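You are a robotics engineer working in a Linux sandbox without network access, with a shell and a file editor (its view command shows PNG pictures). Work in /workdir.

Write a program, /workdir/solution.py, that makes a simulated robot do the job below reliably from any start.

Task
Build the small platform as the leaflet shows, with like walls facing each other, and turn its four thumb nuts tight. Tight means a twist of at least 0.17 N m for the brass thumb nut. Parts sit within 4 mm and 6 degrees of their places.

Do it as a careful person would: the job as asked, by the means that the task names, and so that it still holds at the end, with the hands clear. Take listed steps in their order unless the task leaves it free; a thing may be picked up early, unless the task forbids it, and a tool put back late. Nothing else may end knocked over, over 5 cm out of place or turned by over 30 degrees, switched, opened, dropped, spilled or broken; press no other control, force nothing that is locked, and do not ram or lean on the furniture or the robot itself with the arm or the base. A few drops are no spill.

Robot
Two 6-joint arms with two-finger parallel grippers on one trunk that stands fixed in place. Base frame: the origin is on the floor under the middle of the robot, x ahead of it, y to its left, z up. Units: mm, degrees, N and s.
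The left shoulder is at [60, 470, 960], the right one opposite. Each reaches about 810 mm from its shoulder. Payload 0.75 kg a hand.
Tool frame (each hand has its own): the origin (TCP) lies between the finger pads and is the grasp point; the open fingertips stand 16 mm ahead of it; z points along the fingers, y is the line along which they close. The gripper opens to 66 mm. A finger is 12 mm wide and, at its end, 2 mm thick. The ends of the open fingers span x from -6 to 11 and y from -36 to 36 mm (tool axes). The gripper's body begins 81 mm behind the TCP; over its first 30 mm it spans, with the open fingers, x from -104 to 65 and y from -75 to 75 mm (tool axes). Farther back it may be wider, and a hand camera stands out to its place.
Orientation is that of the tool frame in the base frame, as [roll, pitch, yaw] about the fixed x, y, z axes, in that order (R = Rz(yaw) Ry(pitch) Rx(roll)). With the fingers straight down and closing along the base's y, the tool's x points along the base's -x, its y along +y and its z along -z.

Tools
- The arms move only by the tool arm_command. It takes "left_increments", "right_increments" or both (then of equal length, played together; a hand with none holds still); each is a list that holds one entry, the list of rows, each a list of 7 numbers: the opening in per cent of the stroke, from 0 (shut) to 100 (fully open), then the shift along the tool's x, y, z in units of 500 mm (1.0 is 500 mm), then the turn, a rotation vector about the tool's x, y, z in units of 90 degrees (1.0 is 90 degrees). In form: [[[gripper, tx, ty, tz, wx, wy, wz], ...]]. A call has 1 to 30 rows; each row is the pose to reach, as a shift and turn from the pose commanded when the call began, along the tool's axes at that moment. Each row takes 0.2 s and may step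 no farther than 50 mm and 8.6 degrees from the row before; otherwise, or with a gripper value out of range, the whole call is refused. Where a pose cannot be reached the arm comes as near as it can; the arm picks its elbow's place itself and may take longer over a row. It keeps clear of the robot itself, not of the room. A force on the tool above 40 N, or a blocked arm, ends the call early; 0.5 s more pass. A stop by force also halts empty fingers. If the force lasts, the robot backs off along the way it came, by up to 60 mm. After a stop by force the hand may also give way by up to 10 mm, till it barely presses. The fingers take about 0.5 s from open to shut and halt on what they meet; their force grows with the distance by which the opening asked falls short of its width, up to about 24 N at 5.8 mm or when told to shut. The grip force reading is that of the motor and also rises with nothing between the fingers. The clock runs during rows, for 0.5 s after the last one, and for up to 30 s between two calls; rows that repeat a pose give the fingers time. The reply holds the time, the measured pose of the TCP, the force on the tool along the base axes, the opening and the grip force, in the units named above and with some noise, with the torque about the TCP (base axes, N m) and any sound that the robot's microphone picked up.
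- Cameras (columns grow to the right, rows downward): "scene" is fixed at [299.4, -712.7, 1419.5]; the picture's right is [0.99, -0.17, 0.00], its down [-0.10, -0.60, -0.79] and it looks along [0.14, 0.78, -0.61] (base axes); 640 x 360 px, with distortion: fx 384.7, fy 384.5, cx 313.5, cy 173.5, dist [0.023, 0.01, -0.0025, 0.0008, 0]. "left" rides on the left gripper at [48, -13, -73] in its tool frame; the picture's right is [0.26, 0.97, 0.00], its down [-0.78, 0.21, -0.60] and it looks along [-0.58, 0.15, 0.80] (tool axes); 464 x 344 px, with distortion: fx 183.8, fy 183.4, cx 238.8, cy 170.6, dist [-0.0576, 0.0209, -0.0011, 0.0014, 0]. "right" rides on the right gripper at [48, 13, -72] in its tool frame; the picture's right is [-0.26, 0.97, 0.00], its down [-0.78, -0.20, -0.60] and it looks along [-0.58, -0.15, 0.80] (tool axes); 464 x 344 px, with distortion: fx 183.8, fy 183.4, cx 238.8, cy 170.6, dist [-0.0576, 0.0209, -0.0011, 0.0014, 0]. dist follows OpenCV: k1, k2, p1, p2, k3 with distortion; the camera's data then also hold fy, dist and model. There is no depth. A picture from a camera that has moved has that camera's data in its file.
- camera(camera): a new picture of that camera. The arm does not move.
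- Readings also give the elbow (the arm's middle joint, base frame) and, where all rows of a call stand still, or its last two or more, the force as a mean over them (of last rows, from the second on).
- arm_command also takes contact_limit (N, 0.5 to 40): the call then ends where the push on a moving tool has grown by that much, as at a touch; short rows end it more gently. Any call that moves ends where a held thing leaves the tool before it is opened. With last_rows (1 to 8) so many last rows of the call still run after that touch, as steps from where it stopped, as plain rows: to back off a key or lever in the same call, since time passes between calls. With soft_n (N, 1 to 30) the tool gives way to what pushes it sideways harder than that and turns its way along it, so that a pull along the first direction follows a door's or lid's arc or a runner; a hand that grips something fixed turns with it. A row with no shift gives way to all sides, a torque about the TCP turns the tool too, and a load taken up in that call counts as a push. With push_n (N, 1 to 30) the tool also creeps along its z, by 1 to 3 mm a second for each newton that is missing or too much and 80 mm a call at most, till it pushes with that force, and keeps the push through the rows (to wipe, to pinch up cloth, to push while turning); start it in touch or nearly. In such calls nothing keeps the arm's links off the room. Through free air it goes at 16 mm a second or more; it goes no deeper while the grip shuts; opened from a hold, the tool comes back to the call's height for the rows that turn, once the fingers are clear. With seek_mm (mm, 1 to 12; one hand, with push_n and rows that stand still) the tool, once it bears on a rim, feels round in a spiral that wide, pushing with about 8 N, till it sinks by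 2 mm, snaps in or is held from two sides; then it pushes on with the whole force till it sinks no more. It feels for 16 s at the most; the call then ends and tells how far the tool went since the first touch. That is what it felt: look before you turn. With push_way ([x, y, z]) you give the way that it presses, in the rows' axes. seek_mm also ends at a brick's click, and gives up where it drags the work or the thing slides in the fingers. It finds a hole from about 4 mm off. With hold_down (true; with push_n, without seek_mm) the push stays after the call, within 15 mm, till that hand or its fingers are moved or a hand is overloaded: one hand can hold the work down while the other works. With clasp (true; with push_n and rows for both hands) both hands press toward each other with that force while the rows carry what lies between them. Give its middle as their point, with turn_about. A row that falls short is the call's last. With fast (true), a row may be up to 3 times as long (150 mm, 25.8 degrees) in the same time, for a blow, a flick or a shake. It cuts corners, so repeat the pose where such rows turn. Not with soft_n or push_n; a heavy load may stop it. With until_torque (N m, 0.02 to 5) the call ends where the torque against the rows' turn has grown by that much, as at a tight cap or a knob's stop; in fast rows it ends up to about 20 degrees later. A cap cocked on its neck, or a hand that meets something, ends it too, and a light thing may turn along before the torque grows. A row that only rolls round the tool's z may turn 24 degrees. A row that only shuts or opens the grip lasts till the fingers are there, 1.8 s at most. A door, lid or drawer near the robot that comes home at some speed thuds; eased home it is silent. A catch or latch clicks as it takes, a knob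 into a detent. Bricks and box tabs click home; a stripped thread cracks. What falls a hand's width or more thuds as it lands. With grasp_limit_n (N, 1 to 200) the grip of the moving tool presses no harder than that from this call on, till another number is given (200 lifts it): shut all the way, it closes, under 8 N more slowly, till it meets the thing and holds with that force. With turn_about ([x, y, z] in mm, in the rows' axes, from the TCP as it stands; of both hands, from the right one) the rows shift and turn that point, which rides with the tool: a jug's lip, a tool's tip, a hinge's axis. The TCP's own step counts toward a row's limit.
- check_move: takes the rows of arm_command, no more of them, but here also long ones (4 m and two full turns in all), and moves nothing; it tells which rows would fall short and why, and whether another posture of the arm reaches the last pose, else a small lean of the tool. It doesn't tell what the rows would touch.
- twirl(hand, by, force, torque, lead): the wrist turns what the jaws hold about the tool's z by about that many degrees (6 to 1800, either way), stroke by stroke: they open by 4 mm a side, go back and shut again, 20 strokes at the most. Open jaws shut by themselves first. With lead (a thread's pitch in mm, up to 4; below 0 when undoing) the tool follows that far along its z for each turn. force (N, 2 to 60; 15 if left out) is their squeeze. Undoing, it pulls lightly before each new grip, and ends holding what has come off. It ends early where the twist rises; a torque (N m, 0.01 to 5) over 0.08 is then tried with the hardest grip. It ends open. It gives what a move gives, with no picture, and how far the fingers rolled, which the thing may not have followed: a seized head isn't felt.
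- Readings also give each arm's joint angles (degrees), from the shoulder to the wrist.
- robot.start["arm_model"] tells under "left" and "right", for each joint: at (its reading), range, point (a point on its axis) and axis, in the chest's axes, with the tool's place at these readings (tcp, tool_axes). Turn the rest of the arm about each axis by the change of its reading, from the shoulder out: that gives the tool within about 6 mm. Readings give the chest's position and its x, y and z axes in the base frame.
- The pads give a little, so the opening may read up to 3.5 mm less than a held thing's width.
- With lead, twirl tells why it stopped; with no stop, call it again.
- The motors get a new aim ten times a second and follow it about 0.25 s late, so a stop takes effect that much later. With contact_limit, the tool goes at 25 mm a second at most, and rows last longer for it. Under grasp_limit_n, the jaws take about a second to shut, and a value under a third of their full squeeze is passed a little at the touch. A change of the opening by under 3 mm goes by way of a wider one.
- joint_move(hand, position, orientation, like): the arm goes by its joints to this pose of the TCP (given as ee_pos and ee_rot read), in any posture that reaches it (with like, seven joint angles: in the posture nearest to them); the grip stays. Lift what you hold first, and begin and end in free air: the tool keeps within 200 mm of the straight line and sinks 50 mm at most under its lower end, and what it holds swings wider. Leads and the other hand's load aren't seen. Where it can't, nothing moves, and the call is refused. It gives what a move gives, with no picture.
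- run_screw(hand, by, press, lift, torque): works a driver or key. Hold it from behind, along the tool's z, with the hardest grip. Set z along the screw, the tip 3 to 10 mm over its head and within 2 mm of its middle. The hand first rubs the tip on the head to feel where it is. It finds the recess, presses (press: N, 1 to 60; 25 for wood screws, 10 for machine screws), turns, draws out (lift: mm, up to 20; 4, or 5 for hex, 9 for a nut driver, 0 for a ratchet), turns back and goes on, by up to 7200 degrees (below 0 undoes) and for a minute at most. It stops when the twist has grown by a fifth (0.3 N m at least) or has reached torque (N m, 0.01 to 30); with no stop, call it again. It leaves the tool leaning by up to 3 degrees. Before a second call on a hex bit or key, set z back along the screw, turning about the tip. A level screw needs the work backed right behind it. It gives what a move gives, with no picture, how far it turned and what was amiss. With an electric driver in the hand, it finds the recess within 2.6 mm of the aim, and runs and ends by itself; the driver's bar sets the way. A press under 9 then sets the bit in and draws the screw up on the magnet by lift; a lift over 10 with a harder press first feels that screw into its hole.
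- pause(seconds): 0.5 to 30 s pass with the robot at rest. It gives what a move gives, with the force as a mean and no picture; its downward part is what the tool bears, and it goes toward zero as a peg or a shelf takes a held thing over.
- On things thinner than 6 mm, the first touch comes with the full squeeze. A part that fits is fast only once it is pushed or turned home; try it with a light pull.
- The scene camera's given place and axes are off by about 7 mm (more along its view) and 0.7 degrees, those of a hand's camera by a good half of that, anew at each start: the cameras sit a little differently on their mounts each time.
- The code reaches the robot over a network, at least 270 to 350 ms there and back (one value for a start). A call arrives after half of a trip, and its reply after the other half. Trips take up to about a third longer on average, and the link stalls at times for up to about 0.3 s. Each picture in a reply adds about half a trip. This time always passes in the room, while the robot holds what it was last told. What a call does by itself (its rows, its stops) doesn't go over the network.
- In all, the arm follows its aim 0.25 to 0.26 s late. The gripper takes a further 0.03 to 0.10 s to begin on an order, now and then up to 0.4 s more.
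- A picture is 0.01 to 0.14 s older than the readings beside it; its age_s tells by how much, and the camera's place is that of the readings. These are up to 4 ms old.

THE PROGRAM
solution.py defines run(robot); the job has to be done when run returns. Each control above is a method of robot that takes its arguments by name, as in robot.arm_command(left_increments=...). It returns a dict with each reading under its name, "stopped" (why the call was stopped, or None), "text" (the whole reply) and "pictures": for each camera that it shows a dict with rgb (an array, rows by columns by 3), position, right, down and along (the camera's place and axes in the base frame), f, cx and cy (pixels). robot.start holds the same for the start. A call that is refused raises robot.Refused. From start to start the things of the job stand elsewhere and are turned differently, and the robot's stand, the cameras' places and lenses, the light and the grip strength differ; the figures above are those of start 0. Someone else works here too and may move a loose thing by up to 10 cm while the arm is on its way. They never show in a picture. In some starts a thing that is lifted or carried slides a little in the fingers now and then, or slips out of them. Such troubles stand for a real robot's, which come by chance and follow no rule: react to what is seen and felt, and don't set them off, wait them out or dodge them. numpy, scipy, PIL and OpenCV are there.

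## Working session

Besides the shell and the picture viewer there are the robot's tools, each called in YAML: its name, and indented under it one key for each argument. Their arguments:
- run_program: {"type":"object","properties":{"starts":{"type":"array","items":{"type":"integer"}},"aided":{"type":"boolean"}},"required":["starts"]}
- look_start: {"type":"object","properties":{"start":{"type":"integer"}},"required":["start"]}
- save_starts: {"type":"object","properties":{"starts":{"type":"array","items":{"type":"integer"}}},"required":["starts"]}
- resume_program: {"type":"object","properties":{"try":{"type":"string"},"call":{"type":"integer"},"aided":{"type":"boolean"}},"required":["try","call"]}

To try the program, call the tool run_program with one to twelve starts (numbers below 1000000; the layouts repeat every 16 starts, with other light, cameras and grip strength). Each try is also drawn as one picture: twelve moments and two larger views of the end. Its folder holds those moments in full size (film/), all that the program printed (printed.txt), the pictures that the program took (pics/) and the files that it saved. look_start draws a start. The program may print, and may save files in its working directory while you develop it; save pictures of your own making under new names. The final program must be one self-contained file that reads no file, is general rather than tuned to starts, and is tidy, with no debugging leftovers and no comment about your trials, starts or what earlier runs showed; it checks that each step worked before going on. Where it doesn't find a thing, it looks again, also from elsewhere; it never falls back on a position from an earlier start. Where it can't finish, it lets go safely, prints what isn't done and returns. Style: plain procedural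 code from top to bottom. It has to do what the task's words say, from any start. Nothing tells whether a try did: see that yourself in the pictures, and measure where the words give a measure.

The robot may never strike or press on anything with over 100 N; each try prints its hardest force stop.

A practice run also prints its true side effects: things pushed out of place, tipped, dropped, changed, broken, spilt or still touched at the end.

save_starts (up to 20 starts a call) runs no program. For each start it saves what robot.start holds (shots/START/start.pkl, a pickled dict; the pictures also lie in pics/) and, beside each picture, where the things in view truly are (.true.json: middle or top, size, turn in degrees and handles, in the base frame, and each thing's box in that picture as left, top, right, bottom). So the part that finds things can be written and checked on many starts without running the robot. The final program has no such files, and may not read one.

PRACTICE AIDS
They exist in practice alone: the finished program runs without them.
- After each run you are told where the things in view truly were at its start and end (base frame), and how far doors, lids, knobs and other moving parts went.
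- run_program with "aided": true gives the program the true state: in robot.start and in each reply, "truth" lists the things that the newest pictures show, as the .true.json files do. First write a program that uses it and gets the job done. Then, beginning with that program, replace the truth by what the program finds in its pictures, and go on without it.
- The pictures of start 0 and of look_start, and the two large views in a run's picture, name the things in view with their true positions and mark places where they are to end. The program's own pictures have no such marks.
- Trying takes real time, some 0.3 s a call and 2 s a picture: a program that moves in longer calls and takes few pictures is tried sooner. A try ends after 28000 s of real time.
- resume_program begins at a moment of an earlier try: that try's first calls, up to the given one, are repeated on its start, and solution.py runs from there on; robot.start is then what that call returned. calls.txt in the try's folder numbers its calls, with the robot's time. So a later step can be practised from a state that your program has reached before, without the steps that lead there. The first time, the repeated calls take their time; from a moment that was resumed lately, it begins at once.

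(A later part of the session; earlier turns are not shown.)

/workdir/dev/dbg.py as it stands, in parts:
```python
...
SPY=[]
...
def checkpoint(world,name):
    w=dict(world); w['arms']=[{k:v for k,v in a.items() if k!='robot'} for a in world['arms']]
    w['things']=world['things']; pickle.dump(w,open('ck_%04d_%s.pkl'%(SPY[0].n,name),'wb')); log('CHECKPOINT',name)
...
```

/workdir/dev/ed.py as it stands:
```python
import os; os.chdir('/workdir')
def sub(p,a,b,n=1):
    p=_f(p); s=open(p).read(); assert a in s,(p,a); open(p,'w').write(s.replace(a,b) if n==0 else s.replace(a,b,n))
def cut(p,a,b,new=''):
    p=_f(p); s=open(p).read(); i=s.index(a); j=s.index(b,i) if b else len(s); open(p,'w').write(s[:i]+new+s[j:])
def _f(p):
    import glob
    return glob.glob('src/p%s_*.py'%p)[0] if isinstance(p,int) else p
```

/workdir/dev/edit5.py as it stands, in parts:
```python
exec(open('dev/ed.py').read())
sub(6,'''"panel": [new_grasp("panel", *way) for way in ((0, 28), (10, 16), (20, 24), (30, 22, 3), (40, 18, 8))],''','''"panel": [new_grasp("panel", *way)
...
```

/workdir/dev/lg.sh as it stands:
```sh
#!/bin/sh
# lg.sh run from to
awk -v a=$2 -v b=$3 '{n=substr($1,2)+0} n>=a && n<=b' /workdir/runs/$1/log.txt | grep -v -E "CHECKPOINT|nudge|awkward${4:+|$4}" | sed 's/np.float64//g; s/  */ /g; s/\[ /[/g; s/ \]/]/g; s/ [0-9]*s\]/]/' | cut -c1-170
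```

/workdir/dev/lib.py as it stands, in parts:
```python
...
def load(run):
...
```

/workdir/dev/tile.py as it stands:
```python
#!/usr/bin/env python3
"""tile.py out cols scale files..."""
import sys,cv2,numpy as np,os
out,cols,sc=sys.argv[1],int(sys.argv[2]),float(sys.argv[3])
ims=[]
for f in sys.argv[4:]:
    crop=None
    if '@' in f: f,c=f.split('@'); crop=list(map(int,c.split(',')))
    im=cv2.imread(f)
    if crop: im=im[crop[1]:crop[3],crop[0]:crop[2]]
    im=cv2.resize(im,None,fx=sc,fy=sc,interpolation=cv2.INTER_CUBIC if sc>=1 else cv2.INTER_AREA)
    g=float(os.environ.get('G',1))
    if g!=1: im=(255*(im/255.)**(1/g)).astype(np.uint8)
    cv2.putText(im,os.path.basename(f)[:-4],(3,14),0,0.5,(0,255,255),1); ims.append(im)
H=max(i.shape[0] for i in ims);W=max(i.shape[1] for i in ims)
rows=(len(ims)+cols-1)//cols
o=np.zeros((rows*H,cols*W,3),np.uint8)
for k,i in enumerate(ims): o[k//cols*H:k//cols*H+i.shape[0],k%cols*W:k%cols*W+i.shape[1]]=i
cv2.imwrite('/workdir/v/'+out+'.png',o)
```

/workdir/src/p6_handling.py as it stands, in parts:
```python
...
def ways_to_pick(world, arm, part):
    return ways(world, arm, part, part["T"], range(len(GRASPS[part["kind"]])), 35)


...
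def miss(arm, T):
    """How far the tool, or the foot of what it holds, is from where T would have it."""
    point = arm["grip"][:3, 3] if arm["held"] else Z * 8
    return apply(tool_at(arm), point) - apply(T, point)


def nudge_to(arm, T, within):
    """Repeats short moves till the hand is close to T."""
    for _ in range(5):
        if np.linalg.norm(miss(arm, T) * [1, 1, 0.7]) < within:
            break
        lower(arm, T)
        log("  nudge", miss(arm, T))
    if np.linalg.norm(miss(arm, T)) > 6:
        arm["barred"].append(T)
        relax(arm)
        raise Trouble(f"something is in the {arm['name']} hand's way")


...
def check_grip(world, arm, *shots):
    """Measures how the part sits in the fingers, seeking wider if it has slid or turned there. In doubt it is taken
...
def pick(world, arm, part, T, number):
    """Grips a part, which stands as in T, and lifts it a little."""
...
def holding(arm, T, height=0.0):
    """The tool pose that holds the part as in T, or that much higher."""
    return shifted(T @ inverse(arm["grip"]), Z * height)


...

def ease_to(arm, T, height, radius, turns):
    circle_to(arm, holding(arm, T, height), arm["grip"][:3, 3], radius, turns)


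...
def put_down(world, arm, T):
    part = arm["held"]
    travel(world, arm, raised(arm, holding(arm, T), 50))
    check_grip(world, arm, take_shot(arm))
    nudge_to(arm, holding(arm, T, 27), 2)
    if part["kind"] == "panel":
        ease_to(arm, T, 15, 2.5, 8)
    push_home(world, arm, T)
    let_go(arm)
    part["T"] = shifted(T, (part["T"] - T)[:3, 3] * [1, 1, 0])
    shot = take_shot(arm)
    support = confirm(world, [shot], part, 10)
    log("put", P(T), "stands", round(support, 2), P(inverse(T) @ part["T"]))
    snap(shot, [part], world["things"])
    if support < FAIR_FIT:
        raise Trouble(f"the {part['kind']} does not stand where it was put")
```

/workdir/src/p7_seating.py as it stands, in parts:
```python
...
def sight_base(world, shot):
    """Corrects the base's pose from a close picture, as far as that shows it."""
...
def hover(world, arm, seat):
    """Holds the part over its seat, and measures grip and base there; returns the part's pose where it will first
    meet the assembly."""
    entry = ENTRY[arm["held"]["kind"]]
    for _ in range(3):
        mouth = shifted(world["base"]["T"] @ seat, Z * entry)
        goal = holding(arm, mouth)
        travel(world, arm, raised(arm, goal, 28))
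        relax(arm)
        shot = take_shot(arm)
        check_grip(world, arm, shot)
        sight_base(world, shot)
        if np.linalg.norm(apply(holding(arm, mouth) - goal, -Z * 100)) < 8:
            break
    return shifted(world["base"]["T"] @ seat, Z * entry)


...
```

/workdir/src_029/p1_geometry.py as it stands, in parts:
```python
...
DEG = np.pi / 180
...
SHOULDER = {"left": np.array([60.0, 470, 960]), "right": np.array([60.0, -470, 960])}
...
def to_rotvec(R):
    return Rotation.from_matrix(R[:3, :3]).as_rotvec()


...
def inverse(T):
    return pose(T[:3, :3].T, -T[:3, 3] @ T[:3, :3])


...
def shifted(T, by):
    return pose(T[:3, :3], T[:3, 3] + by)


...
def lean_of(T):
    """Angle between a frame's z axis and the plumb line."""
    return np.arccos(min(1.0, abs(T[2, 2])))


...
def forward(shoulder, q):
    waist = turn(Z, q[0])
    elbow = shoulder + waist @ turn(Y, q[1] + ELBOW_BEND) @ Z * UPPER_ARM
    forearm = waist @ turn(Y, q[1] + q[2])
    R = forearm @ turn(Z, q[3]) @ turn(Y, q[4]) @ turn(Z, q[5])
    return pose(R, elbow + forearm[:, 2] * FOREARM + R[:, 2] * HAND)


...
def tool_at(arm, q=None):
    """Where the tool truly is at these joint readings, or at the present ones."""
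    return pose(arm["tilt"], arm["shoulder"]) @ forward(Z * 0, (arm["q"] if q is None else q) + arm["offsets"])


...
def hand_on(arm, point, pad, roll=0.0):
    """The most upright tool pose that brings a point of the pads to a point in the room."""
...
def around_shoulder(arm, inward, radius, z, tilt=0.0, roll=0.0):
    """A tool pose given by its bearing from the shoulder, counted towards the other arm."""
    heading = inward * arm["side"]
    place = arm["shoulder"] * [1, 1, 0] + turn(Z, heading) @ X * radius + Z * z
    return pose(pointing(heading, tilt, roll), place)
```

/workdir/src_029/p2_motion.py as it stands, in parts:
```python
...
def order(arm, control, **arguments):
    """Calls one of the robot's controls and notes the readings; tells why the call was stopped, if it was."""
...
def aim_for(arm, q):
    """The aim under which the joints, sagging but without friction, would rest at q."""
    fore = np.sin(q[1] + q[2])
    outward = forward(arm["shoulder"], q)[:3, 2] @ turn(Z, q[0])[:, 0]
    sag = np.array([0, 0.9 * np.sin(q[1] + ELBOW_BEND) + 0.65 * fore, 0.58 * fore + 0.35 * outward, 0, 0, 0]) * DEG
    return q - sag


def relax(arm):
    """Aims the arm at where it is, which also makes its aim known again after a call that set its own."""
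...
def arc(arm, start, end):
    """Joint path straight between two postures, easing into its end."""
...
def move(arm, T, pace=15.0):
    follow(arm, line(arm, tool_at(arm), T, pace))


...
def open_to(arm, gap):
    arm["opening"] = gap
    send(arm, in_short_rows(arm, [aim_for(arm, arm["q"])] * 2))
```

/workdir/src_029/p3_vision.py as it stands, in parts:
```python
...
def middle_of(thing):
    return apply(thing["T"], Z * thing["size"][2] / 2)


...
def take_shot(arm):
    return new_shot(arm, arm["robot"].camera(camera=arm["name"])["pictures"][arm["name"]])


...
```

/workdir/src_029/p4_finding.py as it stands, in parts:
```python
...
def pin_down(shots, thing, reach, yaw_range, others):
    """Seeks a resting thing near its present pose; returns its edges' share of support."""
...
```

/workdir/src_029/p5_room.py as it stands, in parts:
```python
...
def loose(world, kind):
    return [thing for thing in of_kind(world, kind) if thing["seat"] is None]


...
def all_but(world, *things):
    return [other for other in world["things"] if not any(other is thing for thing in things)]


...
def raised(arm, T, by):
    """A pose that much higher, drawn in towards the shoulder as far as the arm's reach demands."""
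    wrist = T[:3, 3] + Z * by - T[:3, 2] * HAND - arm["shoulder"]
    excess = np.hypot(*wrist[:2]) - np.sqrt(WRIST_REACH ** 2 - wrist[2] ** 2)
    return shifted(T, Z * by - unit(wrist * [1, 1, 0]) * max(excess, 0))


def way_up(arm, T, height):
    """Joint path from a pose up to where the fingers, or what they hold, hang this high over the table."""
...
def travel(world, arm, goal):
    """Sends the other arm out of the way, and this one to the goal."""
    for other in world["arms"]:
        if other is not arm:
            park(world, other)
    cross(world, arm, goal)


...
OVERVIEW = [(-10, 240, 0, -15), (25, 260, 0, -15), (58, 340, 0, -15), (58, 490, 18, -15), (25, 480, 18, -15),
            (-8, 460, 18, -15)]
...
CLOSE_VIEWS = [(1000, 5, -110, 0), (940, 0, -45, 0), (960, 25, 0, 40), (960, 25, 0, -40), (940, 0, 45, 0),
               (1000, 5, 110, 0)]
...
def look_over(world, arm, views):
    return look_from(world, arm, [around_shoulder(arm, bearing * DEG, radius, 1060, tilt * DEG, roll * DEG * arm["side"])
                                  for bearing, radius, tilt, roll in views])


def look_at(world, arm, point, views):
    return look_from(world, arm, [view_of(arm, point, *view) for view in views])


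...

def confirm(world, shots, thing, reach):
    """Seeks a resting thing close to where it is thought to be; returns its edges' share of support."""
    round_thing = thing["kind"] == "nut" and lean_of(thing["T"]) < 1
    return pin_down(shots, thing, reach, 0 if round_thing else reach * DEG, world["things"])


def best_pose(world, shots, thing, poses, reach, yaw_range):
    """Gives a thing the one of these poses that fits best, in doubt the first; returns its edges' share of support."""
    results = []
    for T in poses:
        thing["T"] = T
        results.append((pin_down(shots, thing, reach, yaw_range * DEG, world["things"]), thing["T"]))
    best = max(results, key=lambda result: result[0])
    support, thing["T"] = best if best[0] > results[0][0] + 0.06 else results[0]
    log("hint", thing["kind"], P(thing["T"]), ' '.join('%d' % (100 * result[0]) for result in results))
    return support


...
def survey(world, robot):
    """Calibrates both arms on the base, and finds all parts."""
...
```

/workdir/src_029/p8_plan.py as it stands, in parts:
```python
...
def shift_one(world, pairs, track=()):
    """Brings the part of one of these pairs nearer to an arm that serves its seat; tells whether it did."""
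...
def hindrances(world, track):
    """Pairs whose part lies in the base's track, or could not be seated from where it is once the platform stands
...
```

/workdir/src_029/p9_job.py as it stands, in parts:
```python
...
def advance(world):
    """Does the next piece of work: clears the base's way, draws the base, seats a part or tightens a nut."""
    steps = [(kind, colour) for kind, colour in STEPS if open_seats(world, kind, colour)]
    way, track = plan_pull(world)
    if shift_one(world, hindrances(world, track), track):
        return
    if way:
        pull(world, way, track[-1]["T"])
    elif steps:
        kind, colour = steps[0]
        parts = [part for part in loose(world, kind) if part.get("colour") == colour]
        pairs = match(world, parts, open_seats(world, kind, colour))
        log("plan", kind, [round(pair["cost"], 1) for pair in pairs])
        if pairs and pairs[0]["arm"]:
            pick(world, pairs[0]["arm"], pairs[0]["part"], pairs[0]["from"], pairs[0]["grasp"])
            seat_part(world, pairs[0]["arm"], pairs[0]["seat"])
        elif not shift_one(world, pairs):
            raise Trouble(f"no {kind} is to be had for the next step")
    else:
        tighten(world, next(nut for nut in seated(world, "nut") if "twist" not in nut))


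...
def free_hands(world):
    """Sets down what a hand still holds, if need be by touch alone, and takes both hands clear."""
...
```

```bash
cd /workdir && cat dev/lib.py dev/h15.py dev/h13.py dev/resume.sh dev/build.sh; cat dev/dbg.py
```

```text
import os; os.environ['OPENBLAS_NUM_THREADS']='1'
import glob,pickle,json,sys,time
for f in sorted(glob.glob('/workdir/src/p[0-9]*.py'))+['/workdir/dev/dbg.py']: exec(compile(open(f).read(),f,'exec'))
def calls(run):
    out=[]
    with open(f'/workdir/runs/{run}/log.pkl','rb') as f:
        while True:
            try: out.append(pickle.load(f))
            except EOFError: break
    pics=sorted((p for p in glob.glob(f'/workdir/runs/{run}/pics/*.png') if '/000_' not in p),key=lambda p:int(os.path.basename(p).split('_')[0]))
    for c,p in zip([c for c in out if c['name']=='camera'],pics): c['file']=p
    return out
class Fake:
    Refused=KeyError
    def pause(s,**k): return dict(s.start,stopped=None)
    joint_move=pause
def load(run):
    cs=calls(run); rb=Fake(); rb.start=cs[0]['r']
    arms={n:new_arm(rb,n) for n in('left','right')}; shots=[]; truth={}
    for c in cs:
        if 't' in c['r']:
            for a in arms.values(): take_readings(a,c['r'])
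        if c['name']=='camera':
            cam=c['kw']['camera']
            for t in c['r'].get('truth',[]): truth[t['name'],tuple(t['centre'])]=t
            if cam!='scene':
                s=new_shot(arms[cam],dict(c['r']['pictures'][cam],rgb=cv2.imread(c['file'])[...,::-1].copy())); s['tag']=c['tag']; s['file']=c['file']; shots.append(s)
    return list(arms.values()),shots,list(truth.values())
def sheet(name,ims,cols=4):
    H=max(i.shape[0] for i in ims);W=max(i.shape[1] for i in ims); rows=(len(ims)+cols-1)//cols
    o=np.zeros((rows*H,cols*W,3),np.uint8)
    for k,i in enumerate(ims): o[k//cols*H:k//cols*H+i.shape[0],k%cols*W:k%cols*W+i.shape[1]]=i if i.ndim==3 else i[...,None]
    cv2.imwrite('/workdir/v/'+name+'.png',o)
def loadcal(st):
    arms,shots,truth=load('010_start%s'%st); cal,B=pickle.load(open(f'/workdir/runs/010_start{st}/cal.pkl','rb'))
    for a,(o,s,m) in zip(arms,cal): a.update(offsets=o,shoulder=s,mount=m)
    for s in shots: place_shot(s); mask_fingers(s)
    return arms,shots,truth,new_thing('base',B)
def show(arms):
    for a in arms:
        n=new_arm(a['robot'],a['name']); print('   ',a['name'],a['offsets']/DEG,a['shoulder']-SHOULDER[a['name']],a['mount'][:3,3]-n['mount'][:3,3],to_rotvec(a['mount']@inverse(n['mount']))/DEG)
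def series(run,name):
    """commanded joints, read joints, joint torques per call"""
    side=1 if name=='right' else -1; sh=SHOULDER[name]; C=None; out=[]
    for c in calls(run):
        kw,r=c['kw'],c['r']
        if c['name']=='joint_move' and kw['hand']==name: C=pose(Rotation.from_euler('xyz',kw['orientation'],degrees=True).as_matrix(),kw['position'])
        elif name+'_increments' in kw and C is not None:
            row=np.array(kw[name+'_increments'][0][-1]); C=C@pose(from_rotvec(row[4:]*90*DEG),row[1:4]*500)
        if 't' not in r or C is None: continue
        q=np.delete(r[name+'_joint angles'],2)*[side,1,1,side,1,side]*DEG; T=forward(sh,q)
        J=np.array([np.r_[(forward(sh,q+e)[:3,3]-T[:3,3])/1000,to_rotvec(forward(sh,q+e)@inverse(T))] for e in np.eye(6)*1e-5])*1e5
        out.append((backward(sh,C)/DEG,q/DEG,J@np.r_[r[name+'_wrist_force'],r[name+'_ft_torque']]))
    return [np.array(v) for v in zip(*out)]
def plot(name,panels,W=1500,H=190):
    ims=[]
    for curves in panels:
        im=np.full((H,W,3),255,np.uint8); lo=min(np.min(c) for c in curves); hi=max(np.max(c) for c in curves)+1e-9
        for c,col in zip(curves,[(255,0,0),(0,0,255),(0,160,0),(0,0,0)]):
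            p=np.c_[np.linspace(60,W-5,len(c)),H-8-(np.array(c)-lo)/(hi-lo)*(H-16)]; cv2.polylines(im,[p.astype(np.int32)],False,col,1,16)
        cv2.putText(im,'%.2f'%hi,(2,14),0,.45,(0,0,0)); cv2.putText(im,'%.2f'%lo,(2,H-5),0,.45,(0,0,0)); im[-1]=0; ims.append(im)
    sheet(name,ims,1)
_cache={}
def world_at(run,n):
    cks=sorted(glob.glob(f'/workdir/runs/{run}/ck_*.pkl')); ck=[c for c in cks if int(os.path.basename(c)[3:7])<=n][-1]
    return restore(Fake(),open(ck,'rb').read())
def shot_at(run,n,world):
    if run not in _cache: _cache[run]=calls(run)
    cs=_cache[run]; c=[c for c in cs if c['n']==n][0]; before=[b for b in cs if b['n']<n and 't' in b['r']][-1]
    cam=c['kw']['camera']; arm=[a for a in world['arms'] if a['name']==cam][0]; take_readings(arm,before['r'])
    s=new_shot(arm,dict(c['r']['pictures'][cam],rgb=cv2.imread(c['file'])[...,::-1].copy())); s['truth']=c['r'].get('truth',[]); s['n']=n
    return s
def lines(run,pat):
    import re
    return [(int(l[1:].split()[0]),l.strip()) for l in open(f'/workdir/runs/{run}/log.txt') if l[0]=='[' and re.search(pat,l)]
def to_mine(run):
    """planar rigid map from the true frame to the run's own frame"""
    w=restore(Fake(),open(sorted(glob.glob(f'/workdir/runs/{run}/ck_*'))[0],'rb').read())
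    if run not in _cache: _cache[run]=calls(run)
    tr={tuple(t['centre']) for c in _cache[run][:57] for t in c['r'].get('truth',[]) if any(k in t['name'] for k in('post','nut','top plate'))}
    A=np.array(list(tr)); M=np.array([middle_of(t) for t in w['things'] if t['kind'] in('post','nut','plate')])
    B=M[np.argmin(np.linalg.norm(A[:,None]-M,axis=2),1)]; a,b=in_plan(A),in_plan(B); r=np.sum((a-a.mean()).conj()*(b-b.mean())); r/=abs(r); t=b.mean()-r*a.mean()
    return flat(t.real,t.imag,np.angle(r),0)
KEY={'post':'post','panel':'wall','plate':'top plate','nut':'nut','base':'platform base'}
def holds(run,kind):
    """lists of grip-check call numbers, one list per pick"""
    out=[]; cur=None
    for n,l in lines(run,r'\] pick|  grip'):
        if '] pick' in l: cur=[] if l.split()[3]==kind else None; out+=[cur] if cur is not None else []
        elif cur is not None: cur.append(n)
    return [o for o in out if o]
def true_middle(s,kind,M,near):
    c=apply(M,[t['centre'] for t in s['truth'] if KEY[kind] in t['name']]); return c[np.argmin(np.linalg.norm(c-near,axis=1))]
exec(open('/workdir/dev/lib.py').read())
import re
def parseP(s):
    a,b=re.findall(r'\[([^\[\]]*)\]',s)[:2]; return pose(from_rotvec(np.array(b.split(),float)*DEG),np.array(a.split(),float))
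ims=[]
for d in sorted(glob.glob('/workdir/runs/02[89]_start*')):
    run=d.split('/')[-1]; _cache.clear(); M=to_mine(run); out=[]
    for n,l in lines(run,r'\] pick panel'):
        ps=re.findall(r'\[[^\[\]]*\] rv\[[^\[\]]*\]',l); T=parseP(ps[0]); w=world_at(run,n); s=shot_at(run,n,w)
        part=min(of_kind(w,'panel'),key=lambda p:np.linalg.norm(p['T'][:2,3]-T[:2,3])); r=[]
        for reach in (3,9):
            part['T']=T; sup=confirm(w,[s],part,reach); m=middle_of(part); r.append((sup,(m-true_middle(s,'panel',M,m))@T[:3,0],draw(s,[part],all_but(w,part),2.5,.55)[:480,480:740]))
        out.append(part['colour'][0]+'%.2f(%.0f)/%.2f(%.0f)'%(*r[0][:2],*r[1][:2]))
        if abs(r[0][1]-r[1][1])>4 and r[1][0]>.5: ims+=[r[0][2],r[1][2]]
    print(run[-2:],*out)
sheet('t',ims,6)
exec(open('/workdir/dev/lib.py').read())
log=lambda *a:None
H=[h for h in pickle.load(open('/workdir/dev/holds.pkl','rb')) if h['kind']==sys.argv[1] and len(h['ns'])>1][int(sys.argv[2])::int(sys.argv[3])]
for h in H:
    rng=np.random.default_rng(h['n'])
    w=world_at(h['run'],h['n']); res=[]; shots=[shot_at(h['run'],n,w) for n in h['ns'][:2]]; arm=shots[0]['arm']; w['things']=[]; tool=tool_at(arm); _cache.clear()
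    def go(g,ss):
        arm['held']=new_thing(h['kind'],tool@g); arm['grip']=arm['first grip']=g
        with suppress(Trouble): check_grip(w,arm,*ss)
        return arm['grip']
    g0=go(h['grip'],shots); C=box_corners(arm['held'])[:4]; far=lambda g:np.linalg.norm(apply(g,C)-apply(g0,C),axis=1).max()
    m=middle_of(arm['held']); err=m-true_middle(shots[1],h['kind'],h['M'],m)
    d,a=rng.uniform(6,20)*(0.4 if h['kind'] in('nut','plate') else 1),rng.normal()*6
    g=twisted(g0,np.r_[tool[2,:3]*d,Y*a*DEG],pinch_point(arm['held'],g0))
    print(h['run'][-2:],h['n'],h['colour'],'err %.1f'%np.linalg.norm(err),'| %.0f %.0f |'%(far(go(h['grip'],shots[:1])),far(go(h['grip'],shots[1:]))),'slid',*['%.0f'%far(go(g,ss)) for ss in (shots[:1],shots[1:],shots)],flush=True); arm['held']=None
#!/bin/sh
# resume.sh checkpoint files...
cd /workdir && ck=$1 && shift && python3 -c "
import zlib,base64,sys
print('import zlib,base64\nBLOB=zlib.decompress(base64.b64decode(%r))'%base64.b64encode(zlib.compress(open('$ck','rb').read())))" > dev/blob.py && dev/build.sh dev/dbg.py dev/blob.py "$@"
#!/bin/sh
# build.sh [dev files...]
cd /workdir && cat src/p[0-9]*.py "$@" > solution.py && python3 -c "import ast;ast.parse(open('solution.py').read())" && wc -l solution.py
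# ---- dev hooks
import pickle, time, traceback, sys
np.set_printoptions(precision=2,suppress=True,linewidth=220)
class Spy:
    def __init__(s,robot):
        s.r=robot; s.start=robot.start; s.Refused=robot.Refused; s.n=0; s.t=robot.start.get('t',0); s.last={k:v for k,v in robot.start.items() if k not in('pictures','truth')}
        s.f=open('log.pkl','wb'); s.txt=open('log.txt','w'); s.truth=robot.start.get('truth',[]); s.truths=[s.truth]; s.tag=None
    def __getattr__(s,name):
        def f(**kw):
            r=getattr(s.r,name)(**kw); s.n+=1
            if 't' in r: s.t=r['t']; s.last={k:v for k,v in r.items() if k not in('pictures','truth')}
            if name=='camera' and 'truth' in r: s.truth=r['truth']; s.truths.append(s.truth)
            if r.get('stopped'): log('STOPPED',name,r['stopped'])
            for l in r['text'].split('\n'):
                if not l.startswith(('left','right','chest','t:','taken','stops so far')): log('TEXT',l)
            rr=dict(r); rr['pictures']={c:{k:v for k,v in p.items() if k!='rgb'} for c,p in r.get('pictures',{}).items()}
            pickle.dump(dict(n=s.n,name=name,kw=kw,r=rr,tag=s.tag),s.f); s.f.flush()
            return r
        return f
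SPY=[]
def log(*a):
    if SPY: print('[%d %.0fs]'%(SPY[0].n,SPY[0].t),*a,file=SPY[0].txt,flush=True)
    else: print(*a)
def P(T): return '%s rv%s'%(T[:3,3].round(1),(to_rotvec(T)/DEG).round(1))
def draw(shot,things,others=None,sc=2,gam=.7):
    im=(255*(shot['rgb'][...,::-1]/255.)**gam).astype(np.uint8)
    im=cv2.resize(im,None,fx=sc,fy=sc,interpolation=cv2.INTER_CUBIC)
    for c in cv2.findContours(shot['free'].astype(np.uint8),cv2.RETR_LIST,cv2.CHAIN_APPROX_SIMPLE)[0]: cv2.polylines(im,[(c*sc).astype(np.int32)],True,(255,100,0))
    for t in things:
        if t['edges'] is None: continue
        p,_=seen_edges(shot,t,things if others is None else others)
        for u in project(shot,apply(t['T'],p)): cv2.circle(im,tuple(int(x) for x in((u+.5)*sc-.5)*16),12 if sc>1.2 else 6,(0,255,0),-1,16,4)
    return im
main=run
def run(robot):
    SPY.append(Spy(robot)); t0=time.process_time()
    try: main(SPY[0])
    except Exception:
        log(traceback.format_exc()); print('CRASH',traceback.format_exc().strip().split('\n')[-1])
    log('END cpu %.0f'%(time.process_time()-t0))
def checkpoint(world,name):
    w=dict(world); w['arms']=[{k:v for k,v in a.items() if k!='robot'} for a in world['arms']]
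    w['things']=world['things']; pickle.dump(w,open('ck_%04d_%s.pkl'%(SPY[0].n,name),'wb')); log('CHECKPOINT',name)
def restore(robot,blob):
    w=pickle.loads(blob); w.setdefault('pulls',1); w['surveyed']=True
    for a in w['arms']: a['robot']=robot; a.setdefault('barred',[])
    for t in w['things']: t['edges']=EDGES.get(t['kind']); t['size']=SIZE.get(t['kind'])
    return w
def new_world_dev(robot):
    world={'arms':[new_arm(robot,n) for n in('left','right')],'things':[],'far edge':np.full(GRID.shape[1],900.)}
    for a in world['arms']: relax(a)
    return world
def snap(shot,things,others):
    if SPY:
        snap.k=getattr(snap,'k',0)+1
        cv2.imwrite('snap_%04d_%03d.jpg'%(SPY[0].n,snap.k),draw(shot,things,[o for o in others if not(len(things)==1 and o is things[0])]))
def truth_of(robot,name):
    robot.camera(camera='scene'); return [(t['centre'],t['yaw'],t['tilt']) for t in robot.truth if name in t['name']]
def resumed(robot):
    w=restore(robot,BLOB); return w
def true_place(thing):
    if not SPY: return ''
    key={'post':'post','panel':'wall','plate':'top plate','nut':'nut','base':'platform base'}[thing['kind']]
    c=[t for t in SPY[0].truth if key in t['name']]
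    if not c: return 'T?'
    m=middle_of(thing); t=min(c,key=lambda t:np.linalg.norm(m-t['centre'])); d=m-t['centre']
    return 'T(%.1f %.1f %.1f y%d t%d)'%(d[0],d[1],d[2] if key!='platform base' else 0,t['yaw'],t['tilt'])
```

```bash
cd /workdir && cp -r src src_ctx7 && cat > /tmp/e1.py <<'EOF'
exec(open('dev/ed.py').read())
cut(5,'def confirm(','def best_pose(','''def clearly_best(results):
    """Of pairs of support and pose the first, unless another is clearly better."""
    best = max(results, key=lambda result: result[0])
    return best if best[0] > results[0][0] + 0.06 else results[0]


def confirm(world, shots, thing, reach):
    """Seeks a resting thing close to where it is thought to be; returns its edges' share of support."""
    turns, start, results = thing["kind"] != "nut" or lean_of(thing["T"]) > 1, thing["T"], []
    for span in (3, reach):
        thing["T"] = start
        results.append((pin_down(shots, thing, span, turns * span * DEG, world["things"]), thing["T"]))
    support, thing["T"] = clearly_best(results)
    return support


''')
sub(5,'''    best = max(results, key=lambda result: result[0])
    support, thing["T"] = best if best[0] > results[0][0] + 0.06 else results[0]
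''','''    support, thing["T"] = clearly_best(results)
''')
sub(6,'''    if np.linalg.norm(miss(arm, T)) > 6:
''','''    if np.linalg.norm(miss(arm, T)[:2]) > 6 or miss(arm, T)[2] > 6:
''')
sub(6,'''def ease_to(''','''def carry_over(world, arm, T, height):
    """Carries the held part to this height over T, and measures the grip against two backgrounds; returns the last
    picture."""
    goal = holding(arm, T)
    travel(world, arm, raised(arm, goal, height + 30))
    shots = [take_shot(arm)]
    move(arm, raised(arm, goal, height), 10)
    relax(arm)
    shots.append(take_shot(arm))
    check_grip(world, arm, *shots)
    return shots[-1]


def ease_to(''')
sub(6,'''    travel(world, arm, raised(arm, holding(arm, T), 50))
    check_grip(world, arm, take_shot(arm))
''','''    carry_over(world, arm, T, 50)
''')
sub(7,'''        travel(world, arm, raised(arm, goal, 28))
        relax(arm)
        shot = take_shot(arm)
        check_grip(world, arm, shot)
        sight_base(world, shot)
''','''        sight_base(world, carry_over(world, arm, mouth, 28))
''')
sub(9,'''    if shift_one(world, hindrances(world, track), track):
        return
''','''    while shift_one(world, hindrances(world, track), track):
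        continue
''')
EOF
python3 /tmp/e1.py && cat dev/h9.py && python3 dev/h9.py 2>&1 | tail -30
```

```text
# events: where the thing was before and after, and the hand's motion at the slip
exec(open('/workdir/dev/lib.py').read())
def ev(run,n,key,name):
    cs=calls(run)
    print('==',run,n)
    for c in cs[n-4:n+2]:
        r=c['r']; rows=c['kw'].get(name+'_increments',[[]])[0]
        if 't' in r: print(c['n'],c['name'],len(rows),r['t'],r[name+'_ee_pos'],r[name+'_finger_gap'],(r['stopped'] or '')[:18])
    seen=[]
    for c in cs[n-12:n+45]:
        for t in c['r'].get('truth',[]) if c['name']=='camera' else []:
            v=(*t['centre'],t['yaw'],t['tilt'])
            if key in t['name'] and v not in seen: seen.append(v); print('   ',c['n'],v)
if __name__=='__main__':
    ev('029_start34',270,'white','left'); ev('029_start40',539,'nut','right'); ev('029_start46',167,'post','right')
    260 (515.0, 323.0, 795.0, -20.0, 0)
    260 (487.0, 248.0, 795.0, -20.0, 0)
    269 (514.0, 322.0, 828.0, -20.0, 0)
    276 (440.0, 352.0, 793.0, -20.0, 6)
== 029_start40 539
536 arm_command 12 1188.6 [493.3, -299.2, 763.7] 43.9 
537 arm_command 2 1189.9 [495.4, -298.6, 763.2] 43.9 
538 arm_command 2 1191.1 [495.3, -299.6, 763.1] 22.4 
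539 arm_command 7 1193.9 [495.1, -299.1, 796.5] 0.0 stopped in row 7 (
540 joint_move 0 1195.0 [494.7, -299.2, 796.5] 0.0 stopped (right han
541 arm_command 2 1196.2 [495.3, -299.6, 796.5] 13.8 
    528 (653.0, 240.0, 748.0, -78.0, 0)
    528 (317.0, 88.0, 870.0, -133.0, 0)
    528 (316.0, -47.0, 870.0, 41.0, 0)
    528 (495.0, -300.0, 748.0, 2.0, 0)
    545 (490.0, -296.0, 748.0, 11.0, 0)
    582 (490.0, -298.0, 779.0, 11.0, 0)
== 029_start46 167
164 arm_command 2 404.8 [309.8, -242.8, 822.2] 24.6 
165 arm_command 7 407.2 [311.1, -242.5, 855.4] 24.6 
167 arm_command 15 410.7 [321.6, -218.8, 984.4] 0.0 stopped in row 9 (
168 joint_move 0 411.9 [320.7, -220.5, 984.0] 0.0 
169 arm_command 2 413.1 [320.9, -220.8, 984.4] 13.9 
    156 (273.0, -132.0, 790.0, -12.0, 0)
    156 (563.0, -37.0, 790.0, 25.0, 0)
    156 (414.0, 99.0, 800.0, -5.0, 0)
    156 (307.0, -246.0, 790.0, -137.0, 0)
    166 (307.0, -245.0, 825.0, -137.0, 0)
    173 (305.0, -246.0, 790.0, -137.0, 0)
    211 (304.0, -247.0, 824.0, -138.0, 1)
```

```bash
cd /workdir && (for k in nut post plate; do echo $k; timeout 250 python3 dev/h13.py $k 0 5; done) 2>&1 | tail -50; df -h . | tail -1; du -sh runs
```

```text
nut
32 88 None err 0.9 | 0 0 | slid 1 2 1
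32 599 None err 0.9 | 0 0 | slid 1 3 2
33 450 None err 1.3 | 0 0 | slid 0 2 2
38 483 None err 0.9 | 0 0 | slid 1 1 1
43 423 None err 0.7 | 0 1 | slid 0 1 0
36 146 None err 0.3 | 0 1 | slid 1 1 0
39 123 None err 0.8 | 0 0 | slid 1 2 2
40 85 None err 0.8 | 0 0 | slid 0 1 0
40 613 None err 0.4 | 0 0 | slid 1 1 0
42 536 None err 1.4 | 0 0 | slid 1 1 0
44 561 None err 0.7 | 0 0 | slid 1 1 1
45 554 None err 0.6 | 0 0 | slid 1 1 0
47 513 None err 2.2 | 1 1 | slid 2 1 0
48 184 None err 2.1 | 0 0 | slid 1 1 1
post
32 69 None err 1.9 | 0 0 | slid 0 0 0
32 303 None err 1.1 | 0 0 | slid 0 0 0
38 67 None err 2.0 | 0 0 | slid 0 0 0
43 67 None err 1.2 | 0 0 | slid 0 0 0
34 107 None err 0.9 | 1 0 | slid 1 0 0
36 90 None err 1.4 | 0 1 | slid 1 1 0
39 66 None err 1.1 | 0 0 | slid 0 0 0
39 232 None err 1.0 | 0 0 | slid 0 0 0
40 220 None err 3.8 | 1 3 | slid 1 4 4
42 200 None err 1.1 | 0 0 | slid 0 0 0
44 219 None err 0.8 | 0 0 | slid 0 0 0
45 213 None err 0.9 | 0 0 | slid 0 0 0
46 209 None err 0.8 | 0 0 | slid 1 0 0
47 149 None err 0.5 | 1 0 | slid 1 0 0
48 106 None err 0.9 | 0 0 | slid 0 0 0
48 286 None err 0.5 | 0 0 | slid 0 0 0
plate
32 479 None err 1.1 | 0 0 | slid 0 0 0
39 439 None err 0.7 | 0 0 | slid 0 0 0
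46 455 None err 1.1 | 0 0 | slid 0 0 0
/dev/vda        252G  4.7G   77G   6% /
3.1G	runs
```

```bash
cd /workdir && python3 dev/h9.py 2>&1 | head -12; dev/lg.sh 029_start34 258 275; grep -l "left the\|leaves" runs/*/log.txt; grep -h "STOPPED" runs/02[2-9]*/log.txt | grep -v "touch\|contact" | cut -c1-170 | sort | uniq | head -30
```

```text
== 029_start34 270
267 arm_command 2 616.3 [500.8, 326.1, 826.5] 3.9 
268 arm_command 7 618.6 [500.5, 325.7, 859.6] 3.9 
270 arm_command 15 621.5 [498.7, 316.0, 976.9] 0.1 stopped in row 8 (
271 joint_move 0 622.6 [499.3, 317.6, 977.1] 0.1 
272 arm_command 2 623.8 [499.2, 317.3, 977.2] 13.9 
    260 (515.0, 323.0, 795.0, -20.0, 0)
    260 (487.0, 248.0, 795.0, -20.0, 0)
    269 (514.0, 322.0, 828.0, -20.0, 0)
    276 (440.0, 352.0, 793.0, -20.0, 6)
== 029_start40 539
536 arm_command 12 1188.6 [493.3, -299.2, 763.7] 43.9 
[260] locate left 3 0.8 [369.2 38.2 740.] rv[0. 0. 84.2] moved [0.1 -0.3 0.] rv[0. 0. -0.] T(1.2 -0.8 0.0 y-96 t0)
[260] inspect post 0.81 [-0.1 -0.01 0.62] T(0.8 -0.8 0.6 y-96 t0)
[260] plan panel [(2.4), (4.7)]
[263] pick panel left 10 [516. 320.8 748.] rv[0. 0. -20.9] 0.82 [-1. 0.2 0.] rv[0. 0. 0.5] T(0.1 -1.6 0.5 y-20 t0)
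[267] shut 3.9 [-0.41 0.59 -0.21]
[268] lifted [-1.28 -0.48 32.83]
[269] grip 0.82 0.82 [0.6 1.2 -0.7] rv[0.8 -0.4 0.1] gap 3.9 T(1.0 -1.1 -0.1 y-20 t0)
[270] STOPPED arm_command stopped in row 8 (left hand): the held thing left the tool; the commanded pose is now the measured one
[270] TEXT stopped in row 8 (left hand): the held thing left the tool; the commanded pose is now the measured one
[271] TROUBLE in seat the left arm was stopped: stopped in row 8 (left hand): the held thing left the tool; the commanded pose is now the measured one
[271] TROUBLE the left arm was stopped: stopped in row 8 (left hand): the held thing left the tool; the commanded pose is now the measured one
runs/018_start9/log.txt
runs/028_start32/log.txt
runs/029_start34/log.txt
runs/029_start40/log.txt
runs/029_start46/log.txt
[1001 2022s] STOPPED arm_command stopped in row 4 (left hand): the force on the tool changed by as much as was asked; the commanded pose now lies on the row's line, as fa
[1012 2039s] STOPPED arm_command stopped in row 3 (left hand): the force on the tool changed by as much as was asked; the commanded pose now lies on the row's line, as fa
[1020 2051s] STOPPED arm_command stopped in row 7 (left hand): the held thing left the tool; the commanded pose is now the measured one
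[1127 2522s] STOPPED arm_command stopped in row 7 (left hand): the force on the tool changed by as much as was asked; the commanded pose now lies on the row's line, as fa
[121 296s] STOPPED arm_command stopped in row 6 (right hand): the force on the tool changed by as much as was asked; the commanded pose now lies on the row's line, as far
[124 282s] STOPPED arm_command stopped in row 7 (right hand): the force on the tool changed by as much as was asked; the commanded pose now lies on the row's line, as far
[129 304s] STOPPED arm_command stopped in row 7 (right hand): the force on the tool changed by as much as was asked; the commanded pose now lies on the row's line, as far
[130 313s] STOPPED arm_command stopped in row 4 (left hand): the force on the tool changed by as much as was asked; the commanded pose now lies on the row's line, as far 
[138 342s] STOPPED arm_command stopped in row 6 (left hand): the force on the tool changed by as much as was asked; the commanded pose now lies on the row's line, as far 
[150 356s] STOPPED arm_command stopped in row 7 (right hand): the force on the tool changed by as much as was asked; the commanded pose now lies on the row's line, as far
[153 366s] STOPPED arm_command stopped in row 6 (right hand): the force on the tool changed by as much as was asked; the commanded pose now lies on the row's line, as far
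[167 368s] STOPPED arm_command stopped in row 4 (left hand): the force on the tool changed by as much as was asked; the commanded pose now lies on the row's line, as far 
[167 411s] STOPPED arm_command stopped in row 9 (right hand): the held thing left the tool; the commanded pose is now the measured one
[176 402s] STOPPED arm_command stopped in row 6 (right hand): the force on the tool changed by as much as was asked; the commanded pose now lies on the row's line, as far
[186 401s] STOPPED arm_command stopped in row 4 (left hand): the force on the tool changed by as much as was asked; the commanded pose now lies on the row's line, as far 
[196 455s] STOPPED arm_command stopped in row 7 (left hand): the force on the tool changed by as much as was asked; the commanded pose now lies on the row's line, as far 
[205 432s] STOPPED arm_command stopped in row 3 (left hand): the force on the tool changed by as much as was asked; the commanded pose now lies on the row's line, as far 
[209 490s] STOPPED arm_command stopped in row 7 (right hand): the force on the tool changed by as much as was asked; the commanded pose now lies on the row's line, as far
[224 533s] STOPPED arm_command stopped in row 6 (right hand): the force on the tool changed by as much as was asked; the commanded pose now lies on the row's line, as far
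[238 538s] STOPPED arm_command stopped in row 8 (right hand): the force on the tool changed by as much as was asked; the commanded pose now lies on the row's line, as far
[254 557s] STOPPED arm_command stopped in row 9 (left hand): the force on the tool passed its limit at 42 N (the readings are from after the stop); the commanded pose is 
[256 609s] STOPPED arm_command stopped in row 9 (left hand): the force on the tool changed by as much as was asked; the commanded pose now lies on the row's line, as far 
[260 591s] STOPPED arm_command stopped in row 8 (right hand): the force on the tool changed by as much as was asked; the commanded pose now lies on the row's line, as far
[260 618s] STOPPED arm_command stopped in row 5 (left hand): the force on the tool changed by as much as was asked; the commanded pose now lies on the row's line, as far 
[264 627s] STOPPED arm_command stopped in row 5 (left hand): the force on the tool changed by as much as was asked; the commanded pose now lies on the row's line, as far 
[270 622s] STOPPED arm_command stopped in row 8 (left hand): the held thing left the tool; the commanded pose is now the measured one
[275 614s] STOPPED arm_command stopped in row 8 (left hand): the force on the tool passed its limit at 42 N (the readings are from after the stop); the commanded pose is 
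[276 564s] STOPPED arm_command stopped in row 4 (left hand): the force on the tool changed by as much as was asked; the commanded pose now lies on the row's line, as far 
[288 692s] STOPPED arm_command stopped in row 8 (right hand): the force on the tool changed by as much as was asked; the commanded pose now lies on the row's line, as far
[294 595s] STOPPED arm_command stopped in row 4 (left hand): the force on the tool changed by as much as was asked; the commanded pose now lies on the row's line, as far 
```

```bash
cd /workdir && cat dev/x20.py; python3 - <<'EOF'
import json,glob
f=sorted(glob.glob('/workdir/shots/2/**/*.true.json',recursive=True))
for p in f[:3]:
    d=json.load(open(p))
    for t in (d if isinstance(d,list) else d.get('things',d)):
        if 'rack' in t['name'] or 'wall' in t['name']: print(t)
EOF
ls runs/029_start34 | grep snap | sed -n 38,60p
```

```text
# recovery practice with self-made drops
def attempt(world,name,f):
    log('=====',name)
    try: f()
    except Trouble as e: log('TROUBLE',e)
def tidy(world):
    for _ in range(3):
        try:
            free_hands(world); look_again(world); log('missing',missing(world)); checkpoint(world,'go')
            for _ in range(4):
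                bad=[p for k in('post','nut') for p in loose(world,k) if toppled(p)]
                if not bad: return log('ALL UPRIGHT',[(t['name'][-4:],t['tilt']) for t in truth_all(world) if t['tilt']>5 and 'leaf' not in t['name']])
                if not shift_one(world,[dict(part=bad[0],users=[])]): return log('NO PLAN',P(bad[0]['T']))
        except Trouble as e: log('TROUBLE in tidy',e)
def truth_all(world):
    SPY[0].camera(camera='scene'); return SPY[0].truth
def take(world,kind,tilt=None,part=None):
    o=[(c,k,a,p,T,n) for k,p in enumerate([part] if part else loose(world,kind)) for a in world['arms'] for n,(c,T) in ways_to_pick(world,a,p).items()
       if tilt is None or np.allclose(GRASPS[kind][n]['T'][:3,:3],pointing(0,tilt*DEG))]
    c,k,a,p,T,n=min(o,key=lambda x:x[0]); pick(world,a,p,T,n); p['shifts']=0; return a,p,n
def spot_for(world,a,p,n,posture):
    spots,costs=free_spots(world,p,[a],[])
    o=[(costs[k]+c,T) for k in np.argsort(costs)[:12] for c,T in ways(world,a,p,spots[k]@posture,[n],25).values()]
    if not o: raise Trouble('no spot')
    return min(o,key=lambda x:x[0])[1]
def drop(world,kind,height,angle,way):
    a,p,n=take(world,kind,0); T=spot_for(world,a,p,n,np.eye(4))
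    travel(world,a,twisted(holding(a,T,height),np.r_[0,0,0,turn(Z,way)@X*angle*DEG])); open_to(a,50); open_to(a,0)
def upend(world):
    a,p,n=take(world,'nut',45); put_down(world,a,spot_for(world,a,p,n,flat(0,0,np.pi,0)@on_its_side('nut')))
    a,p,n=take(world,'nut',135,p); put_down(world,a,spot_for(world,a,p,n,upside_down('nut'))); world['things']=all_but(world,p)
def plate_off(world):
    a,p,n=take(world,'plate'); open_to(a,44); open_to(a,0)
def main(robot):
    world={"arms": [], "things": [], "surveyed": False}; survey(world,robot)
    rng=np.random.default_rng(int(world['base']['T'][0,3]*100))
    for _ in range(2):
        attempt(world,'panel back',lambda:take(world,'panel',None,loose(world,'panel')[rng.integers(1,3)])); free_hands(world)
    attempt(world,'drop post',lambda:drop(world,'post',40,30,rng.uniform(0,6.3))); tidy(world)
    attempt(world,'drop nut',lambda:drop(world,'nut',60,35,rng.uniform(0,6.3))); tidy(world)
    attempt(world,'upend nut',lambda:upend(world)); tidy(world)
    attempt(world,'plate off',lambda:plate_off(world)); tidy(world)
    attempt(world,'plate back',lambda:take(world,'plate')); free_hands(world)
{'name': 'white wall panel', 'centre': [515.0, 323.0, 795.0], 'size': [120.0, 5.0, 95.0], 'yaw': -20.0, 'tilt': 0, 'foot_top_z': [748.0, 843.0], 'box': [300, 199, 349, 240]}
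{'name': 'black wall panel', 'centre': [501.0, 285.0, 795.0], 'size': [120.0, 5.0, 95.0], 'yaw': -20.0, 'tilt': 0, 'foot_top_z': [748.0, 843.0], 'box': [286, 199, 338, 233]}
{'name': 'black wall panel', 'centre': [473.0, 210.0, 795.0], 'size': [120.0, 5.0, 95.0], 'yaw': -20.0, 'tilt': 0, 'foot_top_z': [748.0, 843.0], 'box': [254, 146, 305, 217]}
{'name': 'white wall panel', 'centre': [487.0, 248.0, 795.0], 'size': [120.0, 5.0, 95.0], 'yaw': -20.0, 'tilt': 0, 'foot_top_z': [748.0, 843.0], 'box': [271, 156, 310, 225]}
{'name': 'panel rack', 'centre': [494.0, 267.0, 755.0], 'size': [170.0, 100.0, 30.0], 'yaw': -110.0, 'tilt': 0, 'foot_top_z': [740.0, 770.0], 'box': [249, 140, 304, 188]}
{'name': 'white wall panel', 'centre': [515.0, 323.0, 795.0], 'size': [120.0, 5.0, 95.0], 'yaw': -20.0, 'tilt': 0, 'foot_top_z': [748.0, 843.0]}
{'name': 'black wall panel', 'centre': [501.0, 285.0, 795.0], 'size': [120.0, 5.0, 95.0], 'yaw': -20.0, 'tilt': 0, 'foot_top_z': [748.0, 843.0]}
{'name': 'black wall panel', 'centre': [473.0, 210.0, 795.0], 'size': [120.0, 5.0, 95.0], 'yaw': -20.0, 'tilt': 0, 'foot_top_z': [748.0, 843.0]}
{'name': 'white wall panel', 'centre': [487.0, 248.0, 795.0], 'size': [120.0, 5.0, 95.0], 'yaw': -20.0, 'tilt': 0, 'foot_top_z': [748.0, 843.0]}
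{'name': 'panel rack', 'centre': [494.0, 267.0, 755.0], 'size': [170.0, 100.0, 30.0], 'yaw': -110.0, 'tilt': 0, 'foot_top_z': [740.0, 770.0]}
{'name': 'white wall panel', 'centre': [515.0, 323.0, 795.0], 'size': [120.0, 5.0, 95.0], 'yaw': -20.0, 'tilt': 0, 'foot_top_z': [748.0, 843.0], 'box': [227, 226, 264, 273]}
{'name': 'black wall panel', 'centre': [501.0, 285.0, 795.0], 'size': [120.0, 5.0, 95.0], 'yaw': -20.0, 'tilt': 0, 'foot_top_z': [748.0, 843.0], 'box': [239, 216, 275, 263]}
{'name': 'black wall panel', 'centre': [473.0, 210.0, 795.0], 'size': [120.0, 5.0, 95.0], 'yaw': -20.0, 'tilt': 0, 'foot_top_z': [748.0, 843.0], 'box': [260, 199, 296, 243]}
{'name': 'white wall panel', 'centre': [487.0, 248.0, 795.0], 'size': [120.0, 5.0, 95.0], 'yaw': -20.0, 'tilt': 0, 'foot_top_z': [748.0, 843.0], 'box': [250, 207, 285, 253]}
{'name': 'panel rack', 'centre': [494.0, 267.0, 755.0], 'size': [170.0, 100.0, 30.0], 'yaw': -110.0, 'tilt': 0, 'foot_top_z': [740.0, 770.0], 'box': [226, 217, 298, 278]}
snap_0239_038.jpg
snap_0239_039.jpg
snap_0244_040.jpg
snap_0246_041.jpg
snap_0252_042.jpg
snap_0263_043.jpg
snap_0269_044.jpg
snap_0305_045.jpg
snap_0305_046.jpg
snap_0305_047.jpg
snap_0305_048.jpg
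snap_0305_049.jpg
snap_0305_050.jpg
snap_0305_051.jpg
snap_0305_052.jpg
snap_0305_053.jpg
snap_0305_054.jpg
snap_0305_055.jpg
snap_0305_056.jpg
snap_0305_057.jpg
snap_0305_058.jpg
snap_0305_059.jpg
snap_0333_060.jpg
```

```bash
cd /workdir && cat > dev/x21.py <<'EOF'
# how does a panel land that is let go early in the lift?
def walls():
    SPY[0].camera(camera='scene'); return [(t['name'][0],*t['centre'],t['yaw'],t['tilt']) for t in SPY[0].truth if 'wall' in t['name'] or 'rack' in t['name']]
def take_panel(world,colour):
    o=[(c,k,a,p,T,n) for k,p in enumerate(loose(world,'panel')) if p['colour']==colour for a in world['arms'] for n,(c,T) in ways_to_pick(world,a,p).items()]
    c,k,a,p,T,n=min(o,key=lambda x:x[0]); pick(world,a,p,T,n); return a,p
def let_slip(world,a,row):
    goal=shifted(hand_on(a,np.array([400,0,950.]),[0,0,0]),Z*0)
    up,down=way_up(a,tool_at(a),160),way_up(a,goal,160)[::-1]; path=(up[1:]+arc(a,up[-1],down[0]))[:row+5]
    aims=[aim_for(a,q) for q in path]; back=inverse(forward(SHOULDER[a['name']],a['aim'])); steps=[back@forward(SHOULDER[a['name']],m) for m in aims]
    rows=[[0 if k<row else 13]+(s[:3,3]/500).tolist()+(to_rotvec(s)/(90*DEG)).tolist() for k,s in enumerate(steps)]
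    order(a,'arm_command',**{a['name']+'_increments':[rows]}); relax(a); open_to(a,0)
def main(robot):
    world={"arms": [], "things": [], "surveyed": False}; survey(world,robot)
    rng=np.random.default_rng(int(world['base']['T'][0,3]*100)); colours=['white','white','black','black']
    j=rng.integers(0,4)
    for k in range(j):
        a,p=take_panel(world,colours[k]); travel(world,a,around_shoulder(a,-60*DEG,400,1000)); open_to(a,40); a['held']=None; world['things']=all_but(world,p)
    for k in range(5):
        free_hands(world); before=walls(); a,p=take_panel(world,colours[j]); row=int(rng.integers(0,3)); let_slip(world,a,row); checkpoint(world,'slip'); n=SPY[0].n
        free_hands(world); after=walls()
        print('gone',j,'row',row,'call',n,[b for b in before if b not in after],'->',[b for b in after if b not in before])
        if any(b[-1]>2 for b in after if b[3]>700): break
    for arm in world['arms']: look_over(world,arm,OVERVIEW)
    look_at(world,a,middle_of(p),CLOSE_VIEWS)
EOF
dev/build.sh dev/dbg.py dev/x21.py; python3 dev/tile.py t 2 0.8 runs/029_start34/snap_0263_043.jpg runs/029_start34/snap_0269_044.jpg
```

```text
2150 solution.py
```

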